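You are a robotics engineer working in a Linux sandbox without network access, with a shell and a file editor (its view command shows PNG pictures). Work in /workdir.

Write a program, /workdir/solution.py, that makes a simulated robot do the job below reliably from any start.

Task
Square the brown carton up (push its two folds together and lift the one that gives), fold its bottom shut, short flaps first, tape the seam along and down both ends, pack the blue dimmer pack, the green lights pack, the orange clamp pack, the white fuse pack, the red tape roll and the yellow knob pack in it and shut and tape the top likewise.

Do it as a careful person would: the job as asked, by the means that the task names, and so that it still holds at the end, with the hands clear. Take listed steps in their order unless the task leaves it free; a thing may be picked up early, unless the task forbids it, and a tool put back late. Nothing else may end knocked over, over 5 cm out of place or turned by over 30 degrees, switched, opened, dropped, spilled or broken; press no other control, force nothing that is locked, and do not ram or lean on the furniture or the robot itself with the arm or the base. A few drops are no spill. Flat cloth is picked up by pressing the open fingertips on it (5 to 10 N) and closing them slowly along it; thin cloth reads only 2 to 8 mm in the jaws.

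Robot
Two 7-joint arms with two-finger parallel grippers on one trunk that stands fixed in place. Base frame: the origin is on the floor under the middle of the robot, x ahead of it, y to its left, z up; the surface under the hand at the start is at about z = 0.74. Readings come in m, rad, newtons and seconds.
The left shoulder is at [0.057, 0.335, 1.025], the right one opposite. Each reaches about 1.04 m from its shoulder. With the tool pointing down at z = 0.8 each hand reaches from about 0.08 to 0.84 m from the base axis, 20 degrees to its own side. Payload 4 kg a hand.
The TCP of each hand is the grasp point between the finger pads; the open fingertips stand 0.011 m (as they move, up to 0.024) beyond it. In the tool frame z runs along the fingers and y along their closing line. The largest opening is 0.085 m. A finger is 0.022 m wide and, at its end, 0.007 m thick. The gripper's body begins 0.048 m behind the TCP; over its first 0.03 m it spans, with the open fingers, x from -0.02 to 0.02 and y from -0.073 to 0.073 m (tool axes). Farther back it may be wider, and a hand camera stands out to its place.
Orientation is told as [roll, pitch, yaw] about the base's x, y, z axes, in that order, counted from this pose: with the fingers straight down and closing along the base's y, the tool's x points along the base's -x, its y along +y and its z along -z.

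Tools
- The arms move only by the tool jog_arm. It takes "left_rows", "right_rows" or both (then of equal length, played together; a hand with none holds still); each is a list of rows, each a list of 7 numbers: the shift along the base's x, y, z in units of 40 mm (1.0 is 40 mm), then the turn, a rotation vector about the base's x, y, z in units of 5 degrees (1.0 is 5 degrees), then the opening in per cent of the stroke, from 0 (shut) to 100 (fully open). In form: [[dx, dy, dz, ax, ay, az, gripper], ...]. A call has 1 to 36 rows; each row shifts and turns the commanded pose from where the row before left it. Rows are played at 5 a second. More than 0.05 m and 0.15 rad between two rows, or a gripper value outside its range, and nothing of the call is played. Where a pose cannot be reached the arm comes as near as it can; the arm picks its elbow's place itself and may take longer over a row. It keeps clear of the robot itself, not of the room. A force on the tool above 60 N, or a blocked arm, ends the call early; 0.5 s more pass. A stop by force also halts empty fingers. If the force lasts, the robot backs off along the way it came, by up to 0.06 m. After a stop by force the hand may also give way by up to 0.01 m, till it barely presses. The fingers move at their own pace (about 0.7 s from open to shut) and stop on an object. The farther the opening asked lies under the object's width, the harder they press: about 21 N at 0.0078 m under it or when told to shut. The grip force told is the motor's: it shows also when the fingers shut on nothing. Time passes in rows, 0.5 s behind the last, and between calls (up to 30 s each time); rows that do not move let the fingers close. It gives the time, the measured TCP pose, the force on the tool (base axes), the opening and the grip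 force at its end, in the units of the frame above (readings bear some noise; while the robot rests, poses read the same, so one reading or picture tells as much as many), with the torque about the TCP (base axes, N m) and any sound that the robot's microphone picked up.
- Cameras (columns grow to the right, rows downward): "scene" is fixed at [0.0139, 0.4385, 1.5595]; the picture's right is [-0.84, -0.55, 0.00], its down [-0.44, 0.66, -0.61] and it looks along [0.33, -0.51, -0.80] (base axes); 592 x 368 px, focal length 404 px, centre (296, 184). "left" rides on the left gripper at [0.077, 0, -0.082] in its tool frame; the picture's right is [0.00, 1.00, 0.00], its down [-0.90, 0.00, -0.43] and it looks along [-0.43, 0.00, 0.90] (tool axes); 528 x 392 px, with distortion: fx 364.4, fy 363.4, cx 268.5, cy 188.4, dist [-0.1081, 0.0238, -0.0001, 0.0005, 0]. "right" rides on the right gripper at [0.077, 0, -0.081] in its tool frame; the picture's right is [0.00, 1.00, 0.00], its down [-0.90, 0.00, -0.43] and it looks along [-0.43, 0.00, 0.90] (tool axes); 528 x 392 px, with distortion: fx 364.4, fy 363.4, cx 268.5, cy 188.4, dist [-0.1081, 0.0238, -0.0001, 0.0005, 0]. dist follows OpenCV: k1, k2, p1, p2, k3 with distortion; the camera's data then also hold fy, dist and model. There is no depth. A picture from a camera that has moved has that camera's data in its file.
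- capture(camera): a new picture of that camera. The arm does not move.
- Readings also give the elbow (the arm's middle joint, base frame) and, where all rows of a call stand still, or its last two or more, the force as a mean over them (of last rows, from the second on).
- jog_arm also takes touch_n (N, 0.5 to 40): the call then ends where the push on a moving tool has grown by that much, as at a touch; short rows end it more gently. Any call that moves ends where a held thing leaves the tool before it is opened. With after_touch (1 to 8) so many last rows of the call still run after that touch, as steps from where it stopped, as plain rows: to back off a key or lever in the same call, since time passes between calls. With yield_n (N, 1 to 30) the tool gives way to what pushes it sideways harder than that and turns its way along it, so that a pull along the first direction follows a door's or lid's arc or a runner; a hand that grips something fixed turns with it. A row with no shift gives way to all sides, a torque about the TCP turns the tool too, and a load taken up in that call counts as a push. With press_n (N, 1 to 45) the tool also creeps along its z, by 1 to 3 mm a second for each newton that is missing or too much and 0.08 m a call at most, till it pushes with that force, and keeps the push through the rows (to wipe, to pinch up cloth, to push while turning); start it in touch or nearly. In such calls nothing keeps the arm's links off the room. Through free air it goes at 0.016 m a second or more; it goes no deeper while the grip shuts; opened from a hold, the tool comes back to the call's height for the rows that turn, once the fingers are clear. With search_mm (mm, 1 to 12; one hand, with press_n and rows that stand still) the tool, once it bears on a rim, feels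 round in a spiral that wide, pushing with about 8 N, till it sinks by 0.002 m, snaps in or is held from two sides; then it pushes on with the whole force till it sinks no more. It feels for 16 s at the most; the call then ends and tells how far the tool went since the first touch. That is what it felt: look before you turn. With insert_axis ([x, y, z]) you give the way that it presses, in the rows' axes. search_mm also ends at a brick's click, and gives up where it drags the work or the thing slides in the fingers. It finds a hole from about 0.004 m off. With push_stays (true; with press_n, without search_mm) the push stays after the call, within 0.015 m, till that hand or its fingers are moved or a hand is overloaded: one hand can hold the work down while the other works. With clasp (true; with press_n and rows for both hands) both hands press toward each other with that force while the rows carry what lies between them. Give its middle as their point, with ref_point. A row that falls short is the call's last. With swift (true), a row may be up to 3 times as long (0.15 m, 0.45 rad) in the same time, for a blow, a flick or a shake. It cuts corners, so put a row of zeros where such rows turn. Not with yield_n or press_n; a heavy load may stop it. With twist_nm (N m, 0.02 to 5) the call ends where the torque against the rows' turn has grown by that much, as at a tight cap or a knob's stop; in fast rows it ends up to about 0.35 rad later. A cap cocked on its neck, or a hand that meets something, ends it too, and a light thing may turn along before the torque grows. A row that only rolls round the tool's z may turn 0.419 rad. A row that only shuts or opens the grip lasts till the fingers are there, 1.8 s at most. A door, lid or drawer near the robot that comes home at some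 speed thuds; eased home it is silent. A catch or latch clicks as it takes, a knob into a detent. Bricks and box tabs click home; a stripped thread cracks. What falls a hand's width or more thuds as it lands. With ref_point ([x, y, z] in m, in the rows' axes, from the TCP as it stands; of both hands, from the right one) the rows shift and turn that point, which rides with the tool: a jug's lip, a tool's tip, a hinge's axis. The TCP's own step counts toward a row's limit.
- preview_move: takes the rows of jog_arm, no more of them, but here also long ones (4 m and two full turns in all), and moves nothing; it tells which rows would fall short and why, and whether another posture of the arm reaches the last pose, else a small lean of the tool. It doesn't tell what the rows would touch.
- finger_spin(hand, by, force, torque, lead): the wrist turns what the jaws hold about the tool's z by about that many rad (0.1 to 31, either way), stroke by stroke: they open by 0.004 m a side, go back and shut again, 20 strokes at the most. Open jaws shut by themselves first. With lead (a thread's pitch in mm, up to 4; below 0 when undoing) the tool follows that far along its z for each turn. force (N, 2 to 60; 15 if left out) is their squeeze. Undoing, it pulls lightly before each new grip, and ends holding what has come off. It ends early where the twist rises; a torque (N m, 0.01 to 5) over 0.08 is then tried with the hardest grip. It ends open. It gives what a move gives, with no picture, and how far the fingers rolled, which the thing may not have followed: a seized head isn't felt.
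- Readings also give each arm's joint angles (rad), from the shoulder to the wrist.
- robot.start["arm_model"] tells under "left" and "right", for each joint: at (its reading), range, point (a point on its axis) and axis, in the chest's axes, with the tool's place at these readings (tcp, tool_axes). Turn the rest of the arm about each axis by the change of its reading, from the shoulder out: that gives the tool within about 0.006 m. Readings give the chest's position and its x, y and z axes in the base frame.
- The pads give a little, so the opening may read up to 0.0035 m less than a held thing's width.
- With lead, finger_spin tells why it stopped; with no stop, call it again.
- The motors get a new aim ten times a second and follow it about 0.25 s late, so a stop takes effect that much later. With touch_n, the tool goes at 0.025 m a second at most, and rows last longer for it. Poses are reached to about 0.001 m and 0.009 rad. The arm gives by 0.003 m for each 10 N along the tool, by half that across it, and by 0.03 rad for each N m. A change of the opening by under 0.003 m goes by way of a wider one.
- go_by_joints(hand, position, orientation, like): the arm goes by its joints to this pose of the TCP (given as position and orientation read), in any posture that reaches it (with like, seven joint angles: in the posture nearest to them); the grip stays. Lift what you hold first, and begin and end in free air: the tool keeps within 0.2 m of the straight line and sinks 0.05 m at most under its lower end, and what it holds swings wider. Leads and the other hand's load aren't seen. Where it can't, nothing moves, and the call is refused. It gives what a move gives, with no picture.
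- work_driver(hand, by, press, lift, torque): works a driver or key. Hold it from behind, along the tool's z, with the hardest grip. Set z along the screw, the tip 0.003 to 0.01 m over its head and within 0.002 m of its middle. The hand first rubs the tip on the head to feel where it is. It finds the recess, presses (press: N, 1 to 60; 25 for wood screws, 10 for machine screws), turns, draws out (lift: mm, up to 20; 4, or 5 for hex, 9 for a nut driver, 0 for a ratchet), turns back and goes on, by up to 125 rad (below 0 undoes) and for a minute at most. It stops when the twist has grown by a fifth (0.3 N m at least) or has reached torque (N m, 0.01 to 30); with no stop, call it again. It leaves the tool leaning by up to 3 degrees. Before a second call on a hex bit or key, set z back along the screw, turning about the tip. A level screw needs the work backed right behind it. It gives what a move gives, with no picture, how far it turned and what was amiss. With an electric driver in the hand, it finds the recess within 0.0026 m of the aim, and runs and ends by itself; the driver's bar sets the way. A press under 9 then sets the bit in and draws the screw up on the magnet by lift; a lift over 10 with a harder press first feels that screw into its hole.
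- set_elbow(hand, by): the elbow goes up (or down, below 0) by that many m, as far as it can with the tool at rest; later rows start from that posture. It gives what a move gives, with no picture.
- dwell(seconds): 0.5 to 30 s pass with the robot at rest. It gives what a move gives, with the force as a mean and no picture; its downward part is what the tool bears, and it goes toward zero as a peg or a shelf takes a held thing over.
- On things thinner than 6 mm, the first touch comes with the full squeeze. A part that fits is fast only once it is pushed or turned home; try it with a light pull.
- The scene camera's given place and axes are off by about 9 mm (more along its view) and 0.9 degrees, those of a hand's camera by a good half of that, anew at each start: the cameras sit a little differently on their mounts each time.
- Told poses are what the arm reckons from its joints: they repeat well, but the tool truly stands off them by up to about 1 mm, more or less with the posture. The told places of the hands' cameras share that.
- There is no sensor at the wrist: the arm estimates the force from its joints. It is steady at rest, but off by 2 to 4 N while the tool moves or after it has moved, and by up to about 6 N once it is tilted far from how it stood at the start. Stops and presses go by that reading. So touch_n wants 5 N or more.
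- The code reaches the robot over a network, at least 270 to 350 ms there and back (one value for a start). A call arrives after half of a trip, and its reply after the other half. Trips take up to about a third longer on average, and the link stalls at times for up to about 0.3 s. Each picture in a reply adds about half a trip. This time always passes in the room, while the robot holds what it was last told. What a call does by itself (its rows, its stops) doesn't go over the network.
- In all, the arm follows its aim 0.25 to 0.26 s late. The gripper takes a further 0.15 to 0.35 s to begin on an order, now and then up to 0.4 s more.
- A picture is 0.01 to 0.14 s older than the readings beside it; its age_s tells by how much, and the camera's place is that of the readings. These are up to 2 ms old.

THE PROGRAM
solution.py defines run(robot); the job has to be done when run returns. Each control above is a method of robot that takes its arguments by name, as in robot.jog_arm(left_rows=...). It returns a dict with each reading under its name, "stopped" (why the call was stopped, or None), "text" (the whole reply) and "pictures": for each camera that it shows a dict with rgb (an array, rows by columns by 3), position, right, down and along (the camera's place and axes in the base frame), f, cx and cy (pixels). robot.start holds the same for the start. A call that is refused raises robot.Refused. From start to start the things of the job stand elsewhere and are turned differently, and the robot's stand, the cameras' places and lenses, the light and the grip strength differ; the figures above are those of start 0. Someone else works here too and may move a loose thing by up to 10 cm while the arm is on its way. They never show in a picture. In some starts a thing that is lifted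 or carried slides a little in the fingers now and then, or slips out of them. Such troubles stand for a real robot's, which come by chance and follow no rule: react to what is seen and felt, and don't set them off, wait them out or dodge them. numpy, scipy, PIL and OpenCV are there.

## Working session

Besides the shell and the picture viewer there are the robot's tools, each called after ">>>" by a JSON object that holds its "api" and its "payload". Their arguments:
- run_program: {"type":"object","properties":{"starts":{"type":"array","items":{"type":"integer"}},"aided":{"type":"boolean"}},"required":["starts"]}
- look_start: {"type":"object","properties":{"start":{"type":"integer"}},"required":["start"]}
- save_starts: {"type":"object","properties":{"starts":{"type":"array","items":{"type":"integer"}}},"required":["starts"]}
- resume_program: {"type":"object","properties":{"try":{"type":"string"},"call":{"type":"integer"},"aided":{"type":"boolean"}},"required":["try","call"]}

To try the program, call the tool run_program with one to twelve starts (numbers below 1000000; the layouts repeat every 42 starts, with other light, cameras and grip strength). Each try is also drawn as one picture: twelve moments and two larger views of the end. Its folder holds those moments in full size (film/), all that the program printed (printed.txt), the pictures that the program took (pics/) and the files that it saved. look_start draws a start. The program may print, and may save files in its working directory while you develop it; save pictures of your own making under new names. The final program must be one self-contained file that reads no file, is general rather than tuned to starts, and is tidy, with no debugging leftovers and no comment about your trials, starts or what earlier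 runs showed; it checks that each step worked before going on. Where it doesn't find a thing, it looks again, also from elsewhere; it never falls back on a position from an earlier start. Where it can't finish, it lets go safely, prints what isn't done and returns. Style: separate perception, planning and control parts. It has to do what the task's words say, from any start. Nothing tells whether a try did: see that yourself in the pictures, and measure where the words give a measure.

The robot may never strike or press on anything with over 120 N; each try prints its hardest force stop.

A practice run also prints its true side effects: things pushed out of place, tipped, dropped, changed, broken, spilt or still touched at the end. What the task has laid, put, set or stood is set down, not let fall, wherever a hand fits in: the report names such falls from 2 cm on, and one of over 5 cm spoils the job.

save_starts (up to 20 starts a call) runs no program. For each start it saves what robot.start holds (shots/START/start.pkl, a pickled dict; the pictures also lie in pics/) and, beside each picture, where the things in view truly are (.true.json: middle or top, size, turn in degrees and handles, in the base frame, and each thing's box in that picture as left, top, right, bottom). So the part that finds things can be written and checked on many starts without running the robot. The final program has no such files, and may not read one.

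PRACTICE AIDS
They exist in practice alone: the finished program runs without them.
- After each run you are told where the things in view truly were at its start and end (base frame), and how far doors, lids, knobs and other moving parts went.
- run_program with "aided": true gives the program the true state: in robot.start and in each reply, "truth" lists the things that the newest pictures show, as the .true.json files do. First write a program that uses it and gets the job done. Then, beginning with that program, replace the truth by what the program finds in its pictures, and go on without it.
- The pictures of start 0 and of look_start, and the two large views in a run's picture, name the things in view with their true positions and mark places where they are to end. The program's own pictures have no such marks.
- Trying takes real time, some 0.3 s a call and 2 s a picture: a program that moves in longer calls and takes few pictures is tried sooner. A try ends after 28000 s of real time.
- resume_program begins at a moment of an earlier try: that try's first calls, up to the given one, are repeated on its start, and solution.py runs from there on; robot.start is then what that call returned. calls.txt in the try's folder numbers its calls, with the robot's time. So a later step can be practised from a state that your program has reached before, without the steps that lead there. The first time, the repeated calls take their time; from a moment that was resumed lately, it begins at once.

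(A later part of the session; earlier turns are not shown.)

```bash
cd /workdir && sed -n 520,700p src/f_steps.py; cat src/e3_seeing.py; cat tmp/q7.out; ps aux | grep python | head
```

```text
        arms.add({'right': near['leave']}, 0.06).follow(steady, 'hover', 0.1).play()
        say('HEARD', arms.heard)

    def tape(self, thing):
        self.take_gun()
        ways = self.reach_for(self.carton, lambda pose: placed(starting_tape(), pose), ('carton',), {'left': STRADDLE_OPENING, 'right': 0})
        with self.changing(thing, self.box, self.check_tape):
            self.run_tape(ways['left'], ways['right'])
            self.note(thing, self.box)
            self.park('left')
            self.put_back()

    def fetch_gun_back(self):
        """Only needed if the gun has slipped from the hand."""
        if self.slipped(GUN):
            self.take_gun()
            self.put_back()

    def check_tape(self):
        """The tape has to lie along the seam, and down each end that a hand's camera can get a view of."""
        if seam_taped(self.sight, self.box) < 0.7:
            raise Trouble('the tape does not lie along the seam')
        for end in (1, -1):
            point, out = apply(self.box, (end * END, 0, RIM - 0.02)), self.box[:3, 0] * end
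            for hand in self.arms.approach([viewing(h, point, 0.24, yaw_of(self.box) + 90, out) for h in HANDS], opening=STROKE) or ():
                if leg_length(self.view(hand), self.box, end) < 0.03:
                    raise Trouble('the tape does not run down both ends')

    # -------- the goods

    def take(self, good):
        """Take a good and bring it over its place in the carton. Returns the hand's way on from there."""
        def moves(pose):
            ways = packing(good, pose, self.box)
            for way in ways:
                way.cost += self.planner.squeeze([way[stage][0] for stage in ('hover', 'grip')], ('table', *AMONG_GOODS))
            return [{hand: ways} for hand in HANDS]

        arms, width = self.arms, good.size[1]
        ways = self.reach_for(good, moves, ('carton', *AMONG_GOODS), width + 0.024)
        (hand, way), = ways.items()
        self.grip(ways, width)
        self.loan = Loan(good, self.poses[good.name], setting_down(way['grip']), width + 0.024)
        arms.follow(ways, 'lift', 0.15).follow(ways, 'up').follow(ways, 'over').play()
        view = self.view(hand)
        view.hide_hull(apply(arms.pose(hand) @ inverse(good_grip(good)), 1.15 * good.corners))
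        if moved_by(OPEN, [view], self.box, self.shape) > 0.02:
            self.park(hand)
            ways = self.approach({hand: putting(good, self.find(OPEN), good.along)}, ('carton',))
        return ways

    def lower(self, good, ways):
        """Lower a good on to its place; among goods in disorder, till it rests. Returns whether it got low enough."""
        arms, ((hand, way),) = self.arms, ways.items()
        depth, spare = (good.base, HEADROOM - good.base - good.size[2]) if self.disorder else (0, 0.015)
        arms.move({hand: raised(way['put'][0], -depth)}, 0.05, touch_n=10)
        report(arms, 'put')
        if place(arms.pose(hand))[2] - place(way['put'][0])[2] < spare:
            return True
        arms.follow(ways, 'over', 0.1).play()
        return False

    def pack(self, good):
        arms = self.arms
        if not (self.slipped(good) and self.retrieve(good)):
            ways, along = self.take(good), good.along
            hand, = ways
            others = [x for x in (-along, 0, 0.035, -0.035) if abs(x - along) > 0.02] * self.disorder
            with contextlib.suppress(Lost):
                while not self.lower(good, ways):
                    if not others:
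                        raise Trouble('something is in its way in the carton')
                    along = others.pop(0)
                    ways = self.approach({hand: putting(good, self.box, along)}, ('carton',))
            arms.release(hand, good.size[1] + 0.01)
            arms.follow(ways, 'clear', 0.15).play()
            slot = self.box @ good.slot(along)
            if not (lies_at(good, self.view(hand), slot) or lies_at(good, self.look_at(OPEN, self.box), slot)):
                raise Trouble('it is not to be seen in its place in the carton')
        self.room.drop(good.name)
        self.loan = None

    def retrieve(self, good):
        """Returns whether a good that has slipped away lies in the carton; if not, it is brought back to its own place."""
        arms, home = self.arms, self.loan.home
        self.room.drop(good.name)
        self.find(OPEN)
        if shows_inside(good, self.sight, self.box):
            self.disorder |= not lies_at(good, self.sight, self.box @ good.slot(good.along))
            return True
        pose = self.search(good)
        if pose[2, 2] < 0.9999 or offset(pose, home, 0) > 0.02:
            self.fetch(good, home)
        return False

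    def fetch(self, good, home):
        def moves(pose):
            ways = fetching(good, pose, home)
            return [{hand: sorted(ways, key=lambda way: self.planner.ease(hand, way, NO_LOAD, touches))[:10]} for hand in HANDS]

        arms, touches = self.arms, (good.name, GOODS_BOARD.name)
        ways = self.reach_for(good, moves, touches, STROKE)
        (hand, way), = ways.items()
        width = np.abs(way['grip'][0][:3, 1] @ self.poses[good.name][:3, :3]) @ good.size
        arms.opening[hand] = min(STROKE, width + 0.024)
        self.loan = Loan(good, home, setting_down(way['put']), arms.opening[hand])
        self.grip(ways, width)
        arms.follow(ways, 'up').follow(ways, 'over').follow(ways, 'put', 0.04)
        arms.release(hand, self.loan.opening)
        arms.follow(ways, 'clear').play()
        self.note(good, home)
        self.find(good)

    # -------- the whole job

    def steps(self):
        step = functools.partial
        return [('find the things', self.survey),
                ('square the carton up', self.square_up),
                ('stand it bottom up', self.stand_up),
                ('fold the short bottom flaps', step(self.fold, BOTTOM_BEGUN, self.push_short_flaps)),
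                ('fold the long bottom flaps', step(self.fold, BOTTOM_FOLDED, self.push_long_bottom_flaps)),
                ('tape the bottom', step(self.tape, BOTTOM_TAPED)),
                ('put the tape gun aside', self.fetch_gun_back),
                ('turn the carton over', self.turn_over),
                *((f'pack the {good.name}', step(self.pack, good)) for good in GOODS),
                ('fold the short top flaps', step(self.fold, TOP_BEGUN, self.push_short_flaps)),
                ('fold the long top flaps', step(self.fold, TOP_FOLDED, self.push_long_top_flaps)),
                ('tape the top', step(self.tape, TOP_TAPED)),
                ('put the tape gun back', self.fetch_gun_back),
                ('take the hands away', step(self.park, *HANDS))]

    def do(self, name, step):
        """Do a step; after a mishap, take it up again."""
        for _ in range(TRIES):
            try:
                return step()
            except Trouble as trouble:
                print(f'Trying again to {name}: {trouble}.')
                say('TROUBLE', [f.name for f in traceback.extract_tb(trouble.__traceback__)][1:])
                report(self.arms)
                self.recover()
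        return step()


def run(robot):
    job = Job(robot)
    steps = job.steps()
    for i, (name, step) in enumerate(steps):
        try:
            job.do(name, step)
        except (Trouble, robot.Refused) as trouble:
            job.give_up()
            print(f'Could not {name}: {trouble}. Not done: {"; ".join(name for name, _ in steps[i:])}.')
            return
    print('The carton is packed, shut and taped.')


# ---------------------------------------------------------------- perception: what the views tell

def wood_border(views, places, along, inward):
    """Among the places, the one where wood begins: on the lines `along`, going `inward`."""
    def wood_and_clear(*steps):
        points = (places + vec(*steps)[:, None])[..., None, None] * inward + along + EZ * TABLE_Z
        return np.array([[view.at(view.colour('wood'), points) for view in views], [view.at(view.clear, points) for view in views]])

    def share(*steps):
        wood, clear = wood_and_clear(*steps).sum((1, 2, 4))
        return wood / np.maximum(clear, 1)

    wood, clear = wood_and_clear(0.008, -0.008)
    contrast = ndimage.uniform_filter1d(((wood[:, 0] - wood[:, 1]) * clear.prod(1)).sum((0, 2)), 7)
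    contrast *= share(0.015, 0.03, 0.045) > 1.7 * share(-0.015, -0.04, -0.07, -0.1)
    return places[contrast.argmax()] if contrast.max() > 15 else None


def table_front(views):
    return wood_border(views, np.arange(0.1, 0.58, 0.002), np.arange(-0.6, 0.4, 0.01)[:, None] * EY, EX)


def table_end(views, front):
    """Where the table meets the wall on the robot's right."""
    return wood_border(views, np.arange(-0.98, -0.62, 0.002), np.arange(front + 0.02, front + 0.5, 0.005)[:, None] * EX, EY)


def likely(thing, fit):
    """Whether enough of the model's edges and colour was found."""
    return fit.edges > (0.15 if thing.name == 'carton' else 0.25) and fit.colour > 0.4 and fit.seen > 0.25


def locate(thing, views, near, reach, turn):
    """Find a thing within `reach` (along x and y) and `turn` of a pose; a good may stand on its board or on the table."""
    shares = [view.at(view.clear, apply(near, thing.middle + 0.7 * (thing.corners - thing.middle))).mean() for view in views]
    fitter, shape = Fitter(thing, [view for view, share in zip(views, shares) if share >= 0.3 * max(shares)]), usual_shape(thing)
    flat = isinstance(thing, Good) and near[2, 2] > 0.9999
    levels = [stand(*place(near)[:2], yaw_of(near), thing, TABLE_Z + z) for z in (BOARD, 0)] if flat else [near]
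    fit = max((fitter.finish(fitter.best_pose(level, shape, reach, turn), shape) for level in levels), key=fitter.worth)
    return fit if likely(thing, fit) else None


def moved_by(thing, views, pose, shape):
    """How far, by views from close by, a thing seems to be from a pose."""
    fitter = Fitter(thing, [view.halved() for view in views] if thing.name == 'carton' else views)
    fit = fitter.finish(fitter.best_pose(pose, shape, (0.11, 0.11), 15, favour=0.03), shape, reshaping=False)
    return distance_of(thing, fit.pose, pose) if likely(thing, fit) else np.inf


def lies_at(good, view, pose):
    """Whether a good is seen at about this pose, in the carton's shade."""
    fitter = Fitter(good, [view])
    fit = fitter.finish(fitter.best_pose(pose, (), (0.035, 0.035), 30), ())
    return fit.seen > 0.6 and fit.colour > 0.15 and fit.edges + fitter.colour_weight * fit.colour > 0.48


def taped(view, box, path):
    """At which points of a path round the carton the tape is seen: it is redder than the card beside it."""
    points = apply(box, np.asarray(path)[:, None] + vec(-0.05, -0.04, 0.04, 0.05, -0.01, 0, 0.01)[:, None] * EY)
    red = view.at(view.chroma()[0], points)
    return (np.median(red[:, 4:], 1) - np.median(red[:, :4], 1) > 0.13) & view.at(view.clear, points).all(1)


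def seam_taped(view, box):
    """The share of the seam that is under tape."""
    return taped(view, box, [(x, 0, TOP + 0.001) for x in np.linspace(-0.085, 0.085, 18)]).mean()


def leg_length(view, box, end):
    """How far the tape runs down one end."""
    depths = np.arange(0.014, 0.09, 0.002)
    return depths[np.argmin(np.r_[taped(view, box, [(end * END, 0, TOP - z) for z in depths[:-1]]), False])]


def locate_fallen(thing, views, spot, reach):
    """Find a thing whose middle is within `reach` of a spot. The gun has to lie on its usual side, a good may lie anyhow."""
    fitter, turn = Fitter(thing, views), 180 if thing is GUN else 90
    lies = [(np.eye(3), 0)] if thing is GUN else [(np.eye(3), 0), (np.eye(3), BOARD), (rx(90), BOARD / 2), (ry(90), BOARD / 2)]
    starts = [with_point((*spot[:2], TABLE_Z + level + np.abs(R[2]) @ thing.size / 2), R, thing.middle) for R, level in lies]
    if reach < 0.05:        # which thing it is has been settled, and glare on it is not to mislead
        fitter.colour_weight = 0.2
    fits = [fitter.finish(fitter.best_pose(start, (), (reach, reach), turn), ()) for start in starts[:2 if 'roll' in thing.name else None]]
    tumbled = [fitter.result(fitter.tumble(fit.pose), ()) for fit in fits if thing is not GUN]
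    _, fit = max([(fitter.worth(fit) + 0.06, fit) for fit in fits] + [(fitter.worth(fit), fit) for fit in tumbled], key=lambda pair: pair[0])
    return fit if likely(thing, fit) else None


def shows_inside(good, view, box):
    """Whether a patch of a good's colour is seen in the open carton; a warm one has to be stronger than the card's."""
    x, y = np.meshgrid(np.arange(-0.093, 0.094, 0.003), np.arange(-0.063, 0.064, 0.003))
    points = apply(box, np.dstack([x, y, np.full_like(x, FLOOR + 0.04)]))
    like = view.at(view.colour(good.colour), points)
    if good.colour in ('red', 'orange', 'yellow'):
        like = np.sqrt(like) * np.clip((view.at(view.tint()[1], points) - 0.72) / 0.15, 0, 1)
    return ndimage.uniform_filter(like, 5).max() > 0.6
agent     7128  0.0  0.0   4320  2644 ?        S    06:59   0:00 grep python
```

```bash
cd /workdir && cat src/e2_models.py src/e1_pictures.py
```

```text
# ---------------------------------------------------------------- perception: models
# A model is a thing's look in its own frame: solid blocks, which show edges and hide each other, and level rings.

Block = namedtuple('Block', 'pose half colour ends')                # ends: how plain the edges of its -z and +z ends are
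Ring = namedtuple('Ring', 'centre inner outer colour')
Marks = namedtuple('Marks', 'points directions weights paints')     # what one camera should see of a model
Fit = namedtuple('Fit', 'pose shape edges colour seen')             # shares of edges and colour found, and of the thing in view

SLIT = 0.0025                       # each flap is narrower than its wall by twice this
BLOCK_EDGES = [(k, np.roll((0, a, b), k)) for k in range(3) for a in (-1, 1) for b in (-1, 1)]
SLACKS = np.array([0, 2, 4, 7, 11])


def block(low, high, colour=None, pose=np.eye(4), ends=(1, 1)):
    low, high = vec(*low), vec(*high)
    return Block(pose @ frame((low + high) / 2), np.abs(high - low) / 2, colour, ends)


def panel(pose, width, hinge, lower, upper):
    """A wall, which reaches along y and z from its pose, and its two flaps, folded toward -x by these angles."""
    creases = [0.15 + 0.45 * abs(sin(angle)) for angle in (lower, upper)]
    return [block((-CARD / 2, -width, -hinge), (CARD / 2, width, hinge), 'brown', pose, creases)] + [
        block((-CARD / 2, SLIT - width, 0), (CARD / 2, width - SLIT, end * (FLAP + CARD / 2)), 'brown',
              pose @ frame((0, 0, end * hinge), ry(-end * angle)), (crease, 1)[::end])
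        for end, angle, crease in zip((-1, 1), (lower, upper), creases)]


def flat_model():
    """The upper layer: a short wall and a long one, with their flaps."""
    return (panel(frame((0, (LENGTH - WIDTH) / 2, 0.0085), ry(-90)), WIDTH / 2, RIM - CARD, 0, 0)
            + panel(frame((0, -WIDTH, 0.011), ry(-90)), LENGTH / 2, RIM, 0, 0))


def carton_model(shut, shear, *angles):
    """The upper flaps are folded in by the angles given, in the order of their sides: +x, +y, -x, -y."""
    parts, half = [], vec(LENGTH + CARD, WIDTH + CARD) / 2
    skew = np.array([(1, sin(shear)), (0, cos(shear))])
    for i, angle in enumerate(angles):
        short = i % 2 == 0
        pose = frame((*(skew @ (half * (cos(90 * i), sin(90 * i)))), 0), rz(90 * i - shear * short))
        parts += panel(pose, *((WIDTH / 2, RIM - CARD) if short else (LENGTH / 2, RIM)), 90 * shut, angle)
    return parts


def gun_model():
    """What shows from above of the gun on its side: roll, hub, handle and roller."""
    roll = vec(-0.105, 0.0605, 0.023)
    return [Ring(roll, 0.0385, 0.055, None), Ring(roll, 0, 0.0375, 'slate'), Ring(EZ * 0.027, 0, ROLLER, None),
            block((-0.297, 0.023, -0.009), (-0.167, 0.044, 0.01), 'slate')]


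def good_model(good):
    if 'roll' in good.name:
        return [Ring(EZ * good.high[2], 0.015, good.high[0], good.colour)]
    return [block(good.low, good.high, good.colour)]


def model_of(thing, shape=()):
    if isinstance(thing, Carton):
        tape = block((-END, -TAPE / 2, TOP - 0.001), (END, TAPE / 2, TOP + 0.0015), 'orange', ends=(0, 0.5))
        return carton_model(thing.shut, *shape) + [tape] * (thing.long == 90)
    if isinstance(thing, Good):
        return good_model(thing)
    if thing is FLAT:
        return flat_model()
    if thing is LEAFLET:
        return [block((0, thing.low[1], 0), (0.003, thing.high[1], thing.high[2] / cos(LEAN)), 'white', frame(R=ry(LEAN)))]
    return gun_model() if thing is GUN else [block(thing.low, thing.high, 'slate')]


def usual_shape(thing):
    """Shear and flap angles of a carton that is as it should be."""
    return vec(0, *(thing.short, thing.long) * 2) if isinstance(thing, Carton) else vec()


def spread(half, spacing):
    n = max(1, round(2 * half / spacing))
    return half * ((2 * np.arange(n) + 1) / n - 1)


def block_marks(part, eye, spacing):
    """Edges of a block that face the eye, as rows (point, direction, weight), and points of the faces that do."""
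    eye = apply(inverse(part.pose), eye)
    facing = np.sign(eye) * (np.abs(eye) > part.half)
    edges, faces = [np.zeros((0, 7))], [np.zeros((0, 3))]
    for k, corner in BLOCK_EDGES:
        shown = (corner * facing > 0).sum()
        if shown and part.half[k] > 0.006:
            along = spread(part.half[k], spacing)[:, None] * np.eye(3)[k]
            plain = (1.0, 0.6)[shown - 1] * (part.ends[0], 1, part.ends[1])[corner[2] + 1]
            rest = np.tile([*part.pose[:3, k], plain * 2 * part.half[k] / len(along)], (len(along), 1))
            edges.append(np.hstack([apply(part.pose, corner * part.half + along), rest]))
    for k in np.flatnonzero(facing):
        if np.delete(part.half, k).min() > 0.006 and abs(eye[k]) - part.half[k] > 0.2 * norm(eye):
            grid = [[facing[k] * part.half[k]] if j == k else spread(part.half[j], 2 * spacing) for j in range(3)]
            faces.append(apply(part.pose, list(itertools.product(*grid))))
    return np.vstack(edges), np.vstack(faces)


def ring_marks(ring, eye, spacing):
    def circle(radius):
        a = spread(np.pi * radius, spacing) / radius
        out = np.column_stack([np.cos(a), np.sin(a), 0 * a])
        return np.column_stack([ring.centre + radius * out, np.cross(EZ, out), np.full(len(a), spacing)])

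    return np.vstack([circle(radius) for radius in (ring.inner, ring.outer) if radius]), circle((ring.inner + ring.outer) / 2)[:, :3]


def unhidden(points, eye, blocks):
    """Which points no block hides from the eye."""
    if not blocks:
        return np.ones(len(points), bool)
    into = inverse(np.array([part.pose for part in blocks]))
    half = np.array([part.half - 0.0005 for part in blocks])[:, None]
    start, end = (p @ into[:, :3, :3].transpose(0, 2, 1) + into[:, None, :3, 3] for p in (points, eye[None]))
    low, high = ((bound - start) / (end - start + 1e-12) for bound in (-half, half))
    enter, leave = np.minimum(low, high).max(2), np.maximum(low, high).min(2)
    return ~((enter < leave) & (leave > 0) & (enter < 1)).any(0)


def marks_of(model, pose, view, spacing):
    eye = apply(inverse(pose), place(view.pose))
    blocks = [part for part in model if isinstance(part, Block)]
    parts = [(block_marks if isinstance(part, Block) else ring_marks)(part, eye, spacing) for part in model]
    edges = np.vstack([edges for edges, _ in parts])
    edges = edges[unhidden(edges[:, :3], eye, blocks)]
    sight = edges[:, :3] - eye
    weights = edges[:, 6] * norm(np.cross(edges[:, 3:6], sight), axis=1) / norm(sight, axis=1)
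    paints = {colour: np.vstack([faces for part, (_, faces) in zip(model, parts) if part.colour == colour])
              for colour in {part.colour for part in model} - {None}}
    return Marks(edges[:, :3], edges[:, 3:6], weights, {c: p[unhidden(p, eye, blocks)] for c, p in paints.items()})


# ---------------------------------------------------------------- perception: fitting

def evidence(view, marks, poses, slack):
    """For each pose: length of the edges found, within `slack` m; length of those in view; share of the colour found."""
    cameras = np.float32(view.K @ (inverse(view.pose) @ poses)[:, :3])

    def project(points):
        u, v, depth = np.moveaxis(cameras[:, :, :3] @ np.float32(points.T) + cameras[:, :, 3:], 1, 0)
        depth = np.maximum(depth, 0.005)
        return u / depth, v / depth, depth

    u, v, depth = project(marks.points)
    du, dv, dd = np.moveaxis(cameras[:, :, :3] @ np.float32(marks.directions.T), 1, 0)
    bearing = np.rint(np.arctan2(dv - v * dd, du - u * dd) * (BEARINGS / np.pi)).astype(np.int32) % BEARINGS
    index = view.index(u, v)
    pixels = slack * view.K[0, 0] / np.median(depth[len(poses) // 2])
    found = view.edges(int(SLACKS[np.abs(SLACKS - pixels).argmin()])).ravel()[bearing * view.clear.size + index] @ marks.weights / 100
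    painted = [view.colour(colour).ravel()[view.index(*project(points)[:2])] for colour, points in marks.paints.items()]
    painted = np.hstack([np.zeros((len(poses), 0)), *painted])
    return found, view.clear.ravel()[index] @ marks.weights, painted.sum(1) / max(painted.shape[1], 1)


class Fitter:
    """Finds the pose, and for a carton the shape, at which a thing's model agrees best with some views."""

    def __init__(self, thing, views):
        self.thing, self.views = thing, views
        self.spacing = np.clip(thing.size.max() / 25, 0.004, 0.012)
        self.colour_weight = 0.6 if isinstance(thing, Good) else 0.25

    def marks(self, pose, shape, spacing=None):
        model = model_of(self.thing, shape)
        return [marks_of(model, pose, view, spacing or self.spacing) for view in self.views]

    def measure(self, marks, poses, slack):
        """Edge length found and in view, colour found, and edge length in all."""
        chunks = np.array_split(poses, len(poses) // 2000 + 1)
        parts = np.array([np.hstack([evidence(view, m, chunk, slack) for chunk in chunks]) for view, m in zip(self.views, marks)])
        return *parts.sum(0), sum(m.weights.sum() for m in marks)

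    def scores(self, marks, poses, slack):
        found, _, colour, length = self.measure(marks, poses, slack)
        return found / length + self.colour_weight * colour / len(self.views)

    def around(self, pose, xs, ys, yaws):
        """Poses on the same level: shifted, and turned about the thing's middle."""
        x, y, yaw = (a.ravel() for a in np.meshgrid(xs, ys, yaws))
        poses, middle = np.tile(pose, (len(x), 1, 1)), apply(pose, self.thing.middle)
        turns = Rotation.from_rotvec(np.radians(yaw)[:, None] * EZ).as_matrix()
        poses[:, :3, :3] = turns @ pose[:3, :3]
        poses[:, :3, 3] = turns @ (place(pose) - middle) + middle + np.column_stack([x, y, 0 * x])
        return poses

    def turn_for(self, step):
        """The turn that moves the thing's ends by `step`."""
        return np.degrees(step / (0.45 * self.thing.size.max()))

    def settle(self, pose, shape, steps):
        """Climb to the best pose close by."""
        marks, grid = self.marks(pose, shape), np.arange(-2, 3)
        for step in steps:
            poses = self.around(pose, grid * step, grid * step, grid * self.turn_for(step))
            scores = self.scores(marks, poses, 0.5 * step)
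            pose = poses[scores.argmax()]
        return scores.max(), pose

    def tumble(self, pose):
        """The same for a thing that may lie at any height and tilt."""
        steps = np.random.default_rng(0).normal(0, 1, (1000, 6)) * np.linspace(0, 1, 1000)[:, None] ** 0.5
        for step in np.geomspace(0.008, 0.0006, 14):
            poses = np.tile(pose, (len(steps), 1, 1))
            poses[:, :3, :3] = Rotation.from_rotvec(steps[:, 3:] * np.radians(self.turn_for(step))).as_matrix() @ pose[:3, :3]
            poses[:, :3, 3] += steps[:, :3] * step
            sunk = np.maximum(0, TABLE_Z - (poses[:, 2, :3] @ self.thing.corners.T).min(1) - poses[:, 2, 3] - 0.003)
            pose = poses[(self.scores(self.marks(pose, ()), poses, 0.4 * step) - 20 * sunk).argmax()]
            steps = np.roll(steps, 1, 1)
        return pose

    def candidates(self, near, shape, reach, turn, count=10):
        """The likeliest of the poses within `reach` (along x and y) and `turn` of a pose, each from a place of its own."""
        step = np.clip(self.thing.size.max() / 28, 0.005, 0.01)
        xs, ys, yaws = (np.linspace(-r, r, int(2 * r / s) // 2 * 2 + 3) for r, s in zip((*reach, turn), (step, step, self.turn_for(step))))
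        marks = self.marks(near, shape, 2.2 * self.spacing)
        poses = self.around(near, xs, ys, yaws)
        scores, best = self.scores(marks, poses, 0.7 * step), []
        ends = poses[:, :2] @ np.column_stack([self.thing.corners[[0, -1]], (1, 1)]).T
        while len(best) < count and scores.max() > -1:
            best.append(scores.argmax())
            scores[np.abs(ends - ends[best[-1]]).max((1, 2)) < 2.2 * step] = -1
        return poses[best]

    def reshape(self, pose, shape, wide):
        """Try other values for the shear and for each flap's angle; what is usual is a little favoured."""
        usual = usual_shape(self.thing)
        for i in range(1 if self.thing.long == 90 else len(shape)):
            values = np.arange(-24, 109, 4) if wide and i else shape[i] + np.arange(-3, 4) * (1.6 if wide else 1.2 if i else 0.5)
            trials = [np.r_[shape[:i], value, shape[i + 1:]] for value in values]
            worths = []
            for trial in trials:
                found, seen, _, _ = self.measure(self.marks(pose, trial), pose[None], 0.002 if wide else 0)
                worths.append((found[0] - 0.12 * seen[0]) / len(self.views) - 0.012 * np.log1p(((trial[i] - usual[i]) / 6) ** 2))
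            shape = trials[np.argmax(worths)]
        return shape

    def result(self, pose, shape):
        marks = self.marks(pose, shape)
        found, seen, colour = np.hstack([evidence(view, m, pose[None], 0) for view, m in zip(self.views, marks)])
        shares = seen / [max(m.weights.sum(), 1e-3) for m in marks]
        return Fit(pose, shape, found.sum() / max(seen.sum(), 1e-3), colour.sum() / max(shares.sum(), 1e-3), shares.max())

    def worth(self, fit):
        return (fit.edges + self.colour_weight * fit.colour) * fit.seen

    def best_pose(self, near, shape, reach, turn, favour=0.01):
        """The best pose far and wide; it has to beat the best one close by with `favour` to spare."""
        scores, poses = zip(*(self.settle(pose, shape, (0.004, 0.002)) for pose in (near, *self.candidates(near, shape, reach, turn))))
        return poses[np.argmax(np.r_[scores[0] + favour, scores[1:]])]

    def finish(self, pose, shape, reshaping=True):
        for wide in (True, False, False) if len(shape) and reshaping else ():
            shape = self.reshape(pose, shape, wide)
            _, pose = self.settle(pose, shape, (0.0012,))
        return self.result(self.settle(pose, shape, (0.001, 0.0004))[1], shape)


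# ---------------------------------------------------------------- perception: pictures

BEARINGS = 16                       # directions in which edges are told apart
MARGIN = 24                         # px by which a picture grows when its distortion is taken out
TINTS = {'left': (0.264, 0.232), 'right': (0.266, 0.272)}      # middling chroma, beside white, of each side of the room
HUES = {                            # middle and spread of the hue; strengths at which it begins to count, and counts fully
    'red': (2, 11, 0.12, 0.24), 'orange': (22, 6.5, 0.12, 0.24), 'wood': (42, 6, 0.3, 0.5), 'brown': (42, 9, 0.12, 0.24),
    'yellow': (58, 7, 0.12, 0.24), 'green': (170, 20, 0.12, 0.24), 'slate': (206, 10, 0.12, 0.24), 'blue': (210, 5, 0.12, 0.24)}
DRIFT = {'orange': 11.5}            # by how much a hue grows with the colour's strength, which glare takes away
Flaws = namedtuple('Flaws', 'mount white', defaults=(np.eye(4), (0, 0)))    # a camera's: how it sits off its told place, its chroma of white


def finger_hulls(opening):
    """Corners (tool frame) of convex parts that cover the fingers and their links."""
    y, z = opening / 2, tip_depth(opening)
    parts = ([(y - 0.001, z + 0.005), (y + 0.01, z + 0.005), (y + 0.018, z - 0.042), (y - 0.001, z - 0.042)],
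             [(y - 0.001, z - 0.032), (y + 0.04, z - 0.04), (0.075, -0.058), (0.005, -0.058)])
    return [np.array([(x, side * a, b) for a, b in part for x in (-0.014, 0.014)]) for part in parts for side in (1, -1)]


@functools.lru_cache(None)
def edge_kernel(bearing):
    """Answers to a short straight edge that runs along this bearing."""
    v, u = np.mgrid[-10:11, -10:11]
    along, across = u * cos(bearing) + v * sin(bearing), v * cos(bearing) - u * sin(bearing)
    kernel = across * np.exp(-(across / 1.1) ** 2 / 2 - (along / 4.5) ** 2 / 2)
    return np.float32(2 * kernel / np.abs(kernel).sum())


class View:
    """One picture without its distortion, the camera's pose, and which pixels the robot leaves clear."""

    def __init__(self, picture, flaws):
        u, _, vt = np.linalg.svd(np.column_stack([picture[axis] for axis in ('right', 'down', 'along')]))
        self.told = frame(picture['position'], u @ vt)
        lens = np.array([(picture['f'], 0, picture['cx']), (0, picture.get('fy', picture['f']), picture['cy']), (0, 0, 1.0)])
        self.K = lens + MARGIN * np.outer((1, 1, 0), EZ)
        rows, columns = picture['rgb'].shape[:2]
        u, v = cv2.initUndistortRectifyMap(lens, np.array(picture.get('dist', np.zeros(5)), float), None, self.K,
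                                           (columns + 2 * MARGIN, rows + 2 * MARGIN), cv2.CV_32F)
        self.rgb = cv2.remap(np.ascontiguousarray(picture['rgb']), u, v, cv2.INTER_CUBIC, borderMode=cv2.BORDER_REPLICATE)
        self.clear = np.uint8((u > 2) & (u < columns - 3) & (v > 2) & (v < rows - 3))
        self.allow_for(flaws)

    def allow_for(self, flaws):
        self.pose, self.white, self.maps = self.told @ flaws.mount, flaws.white, {}

    def pixels(self, points):
        """Column, row and depth of points in the base frame."""
        u, v, depth = np.moveaxis(apply(inverse(self.pose), points) @ self.K.T, -1, 0)
        return u / np.maximum(depth, 0.005), v / np.maximum(depth, 0.005), depth

    def hide_hull(self, corners):
        u, v, _ = self.pixels(corners)
        cv2.fillConvexPoly(self.clear, cv2.convexHull(np.int32(np.column_stack([u, v]))), 0)

    def hide_balls(self, balls):
        for u, v, depth, radius in zip(*self.pixels(balls[:, :3]), balls[:, 3]):
            if depth > 2 * radius:
                cv2.circle(self.clear, (int(u), int(v)), int(1.1 * radius * self.K[0, 0] / depth), 0, -1)

    def index(self, u, v):
        """Where these pixels lie in a flattened map; those outside come to lie on its empty border."""
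        rows, columns = self.clear.shape
        return np.clip(v + 0.5, 0, rows - 1).astype(np.int32) * columns + np.clip(u + 0.5, 0, columns - 1).astype(np.int32)

    def at(self, image, points):
        return image.ravel()[self.index(*self.pixels(points)[:2])]

    def halved(self):
        """The same at half the size, for things so near that their edges are soft."""
        view = copy.copy(self)
        view.rgb, view.K, view.maps = cv2.pyrDown(self.rgb), np.diag([0.5, 0.5, 1]) @ self.K, {}
        view.clear = np.ascontiguousarray(self.clear[::2, ::2])
        view.clear[-1], view.clear[:, -1] = 0, 0
        return view

    def edges(self, slack):
        """For each bearing, by how many per cent an edge within `slack` px of a pixel stands out from its surroundings."""
        if 'edges' not in self.maps:
            r, g, b = np.moveaxis(np.log(self.rgb + np.float32(20)), -1, 0)
            image = np.dstack([(r + g + b) / 3, 1.5 * (r - g), 1.2 * (g - b)])
            answers = [norm(cv2.filter2D(image, -1, edge_kernel(180 * i / BEARINGS)), axis=2) for i in range(BEARINGS)]
            level = cv2.GaussianBlur(np.mean(answers, 0), (0, 0), 5)
            self.maps['edges'] = [np.uint8(100 * a * a / (a * a + (0.025 + 1.2 * level) ** 2) + 0.5) for a in answers]
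        if slack not in self.maps:
            disc = cv2.getStructuringElement(cv2.MORPH_ELLIPSE, (2 * slack + 1,) * 2)
            wide = (cv2.GaussianBlur(np.float32(cv2.dilate(a, disc)), (0, 0), 0.6 + slack / 3) for a in self.maps['edges'])
            self.maps[slack] = np.array([np.int8(np.rint((a - cv2.blur(a, (31 + 4 * slack,) * 2)) * self.clear)) for a in wide])
        return self.maps[slack]

    def chroma(self):
        """Each pixel's colour, apart from its brightness: how far toward red, and how far from blue toward green."""
        if 'chroma' not in self.maps:
            r, g, b = np.moveaxis(np.log(cv2.GaussianBlur(self.rgb, (0, 0), 0.8) + np.float32(6)), -1, 0)
            self.maps['chroma'] = np.float32([r - (g + b) / 2, 0.866 * (g - b)])
        return self.maps['chroma']

    def tint(self):
        """Each pixel's hue, and the strength of its colour."""
        x, y = self.chroma() - np.float32(self.white)[:, None, None]
        return atan2(y, x), np.hypot(x, y)

    def colour(self, name):
        """How much each pixel is of the colour named, from 0 to 1."""
        if name not in self.maps:
            hue, strength = self.tint()
            if name == 'white':
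                like = np.clip(2 - strength / 0.12, 0, 1) * np.clip(self.rgb.mean(2) / 40 - 1.5, 0, 1)
            else:
                middle, scatter, dull, full = HUES[name]
                middle = middle + DRIFT.get(name, 0) * strength
                like = np.exp(-(wrap(hue - middle) / scatter) ** 2 / 2) * np.clip((strength - dull) / (full - dull), 0, 1)
            self.maps[name] = np.float32(like * self.clear)
        return self.maps[name]

    def features(self):
        """Rays (camera frame) to marked points of the picture, and their descriptors."""
        if 'features' not in self.maps:
            finder = cv2.SIFT_create(1500, contrastThreshold=0.015, enable_precise_upscale=True)
            points, descriptors = finder.detectAndCompute(cv2.cvtColor(self.rgb, cv2.COLOR_RGB2GRAY), cv2.erode(self.clear, np.ones((9, 9))))
            rays = np.reshape([(*point.pt, 1) for point in points], (-1, 3)) @ inverse(self.K).T
            self.maps['features'] = rays / norm(rays, axis=1, keepdims=True), descriptors
        return self.maps['features']


def white_of(hand, views):
    """The chroma that white has for a hand's camera, by its views of the table."""
    return np.median(np.hstack([view.chroma()[:, (view.clear > 0) & (view.rgb.mean(2) > 60)] for view in views]), 1) - TINTS[hand]


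def ray_miss(A, B, a, b):
    """By what angle (rad) the rays a of a camera at A and b of one at B fail to meet."""
    a, b, base = a @ A[:3, :3].T, b @ B[:3, :3].T, unit(place(B) - place(A))
    across_a, across_b = np.cross(base, a), np.cross(base, b)
    return (across_a * b).sum(1) / np.sqrt((across_a ** 2 + across_b ** 2).sum(1))


def mount_error(views):
    """How a hand's camera sits off its told place: so that rays to the same points meet, from all these views."""
    def mount(x):
        return frame(x[:3] * 0.003, Rotation.from_rotvec(x[3:] * 0.005).as_matrix())

    def misses(x, scatter):
        parts = [(ray_miss(A @ mount(x), B @ mount(x), a, b) / scatter, min(1, 25 / len(a))) for A, B, a, b in pairs]
        return np.concatenate([2 * x] + [np.sign(miss) * np.sqrt(weight * np.log1p(miss ** 2)) for miss, weight in parts])

    pairs = []
    for first, second in itertools.combinations(views, 2):
        (a, marks_a), (b, marks_b) = first.features(), second.features()
        if min(len(a), len(b)) < 8 or norm(place(first.told) - place(second.told)) < 0.04:
            continue
        i, j = np.reshape([(m.queryIdx, m.trainIdx) for m, rival in cv2.BFMatcher().knnMatch(marks_a, marks_b, k=2)
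                           if m.distance < 0.7 * rival.distance], (-1, 2)).astype(int).T
        good = np.abs(ray_miss(first.told, second.told, a[i], b[j])) < 0.05
        if good.sum() >= 8:
            pairs.append((first.told, second.told, a[i[good]], b[j[good]]))
    x = np.zeros(6)
    for scatter in (0.008, 0.003, 0.0012):
        x = optimize.least_squares(misses, x, args=(scatter,)).x
    return mount(x)
```

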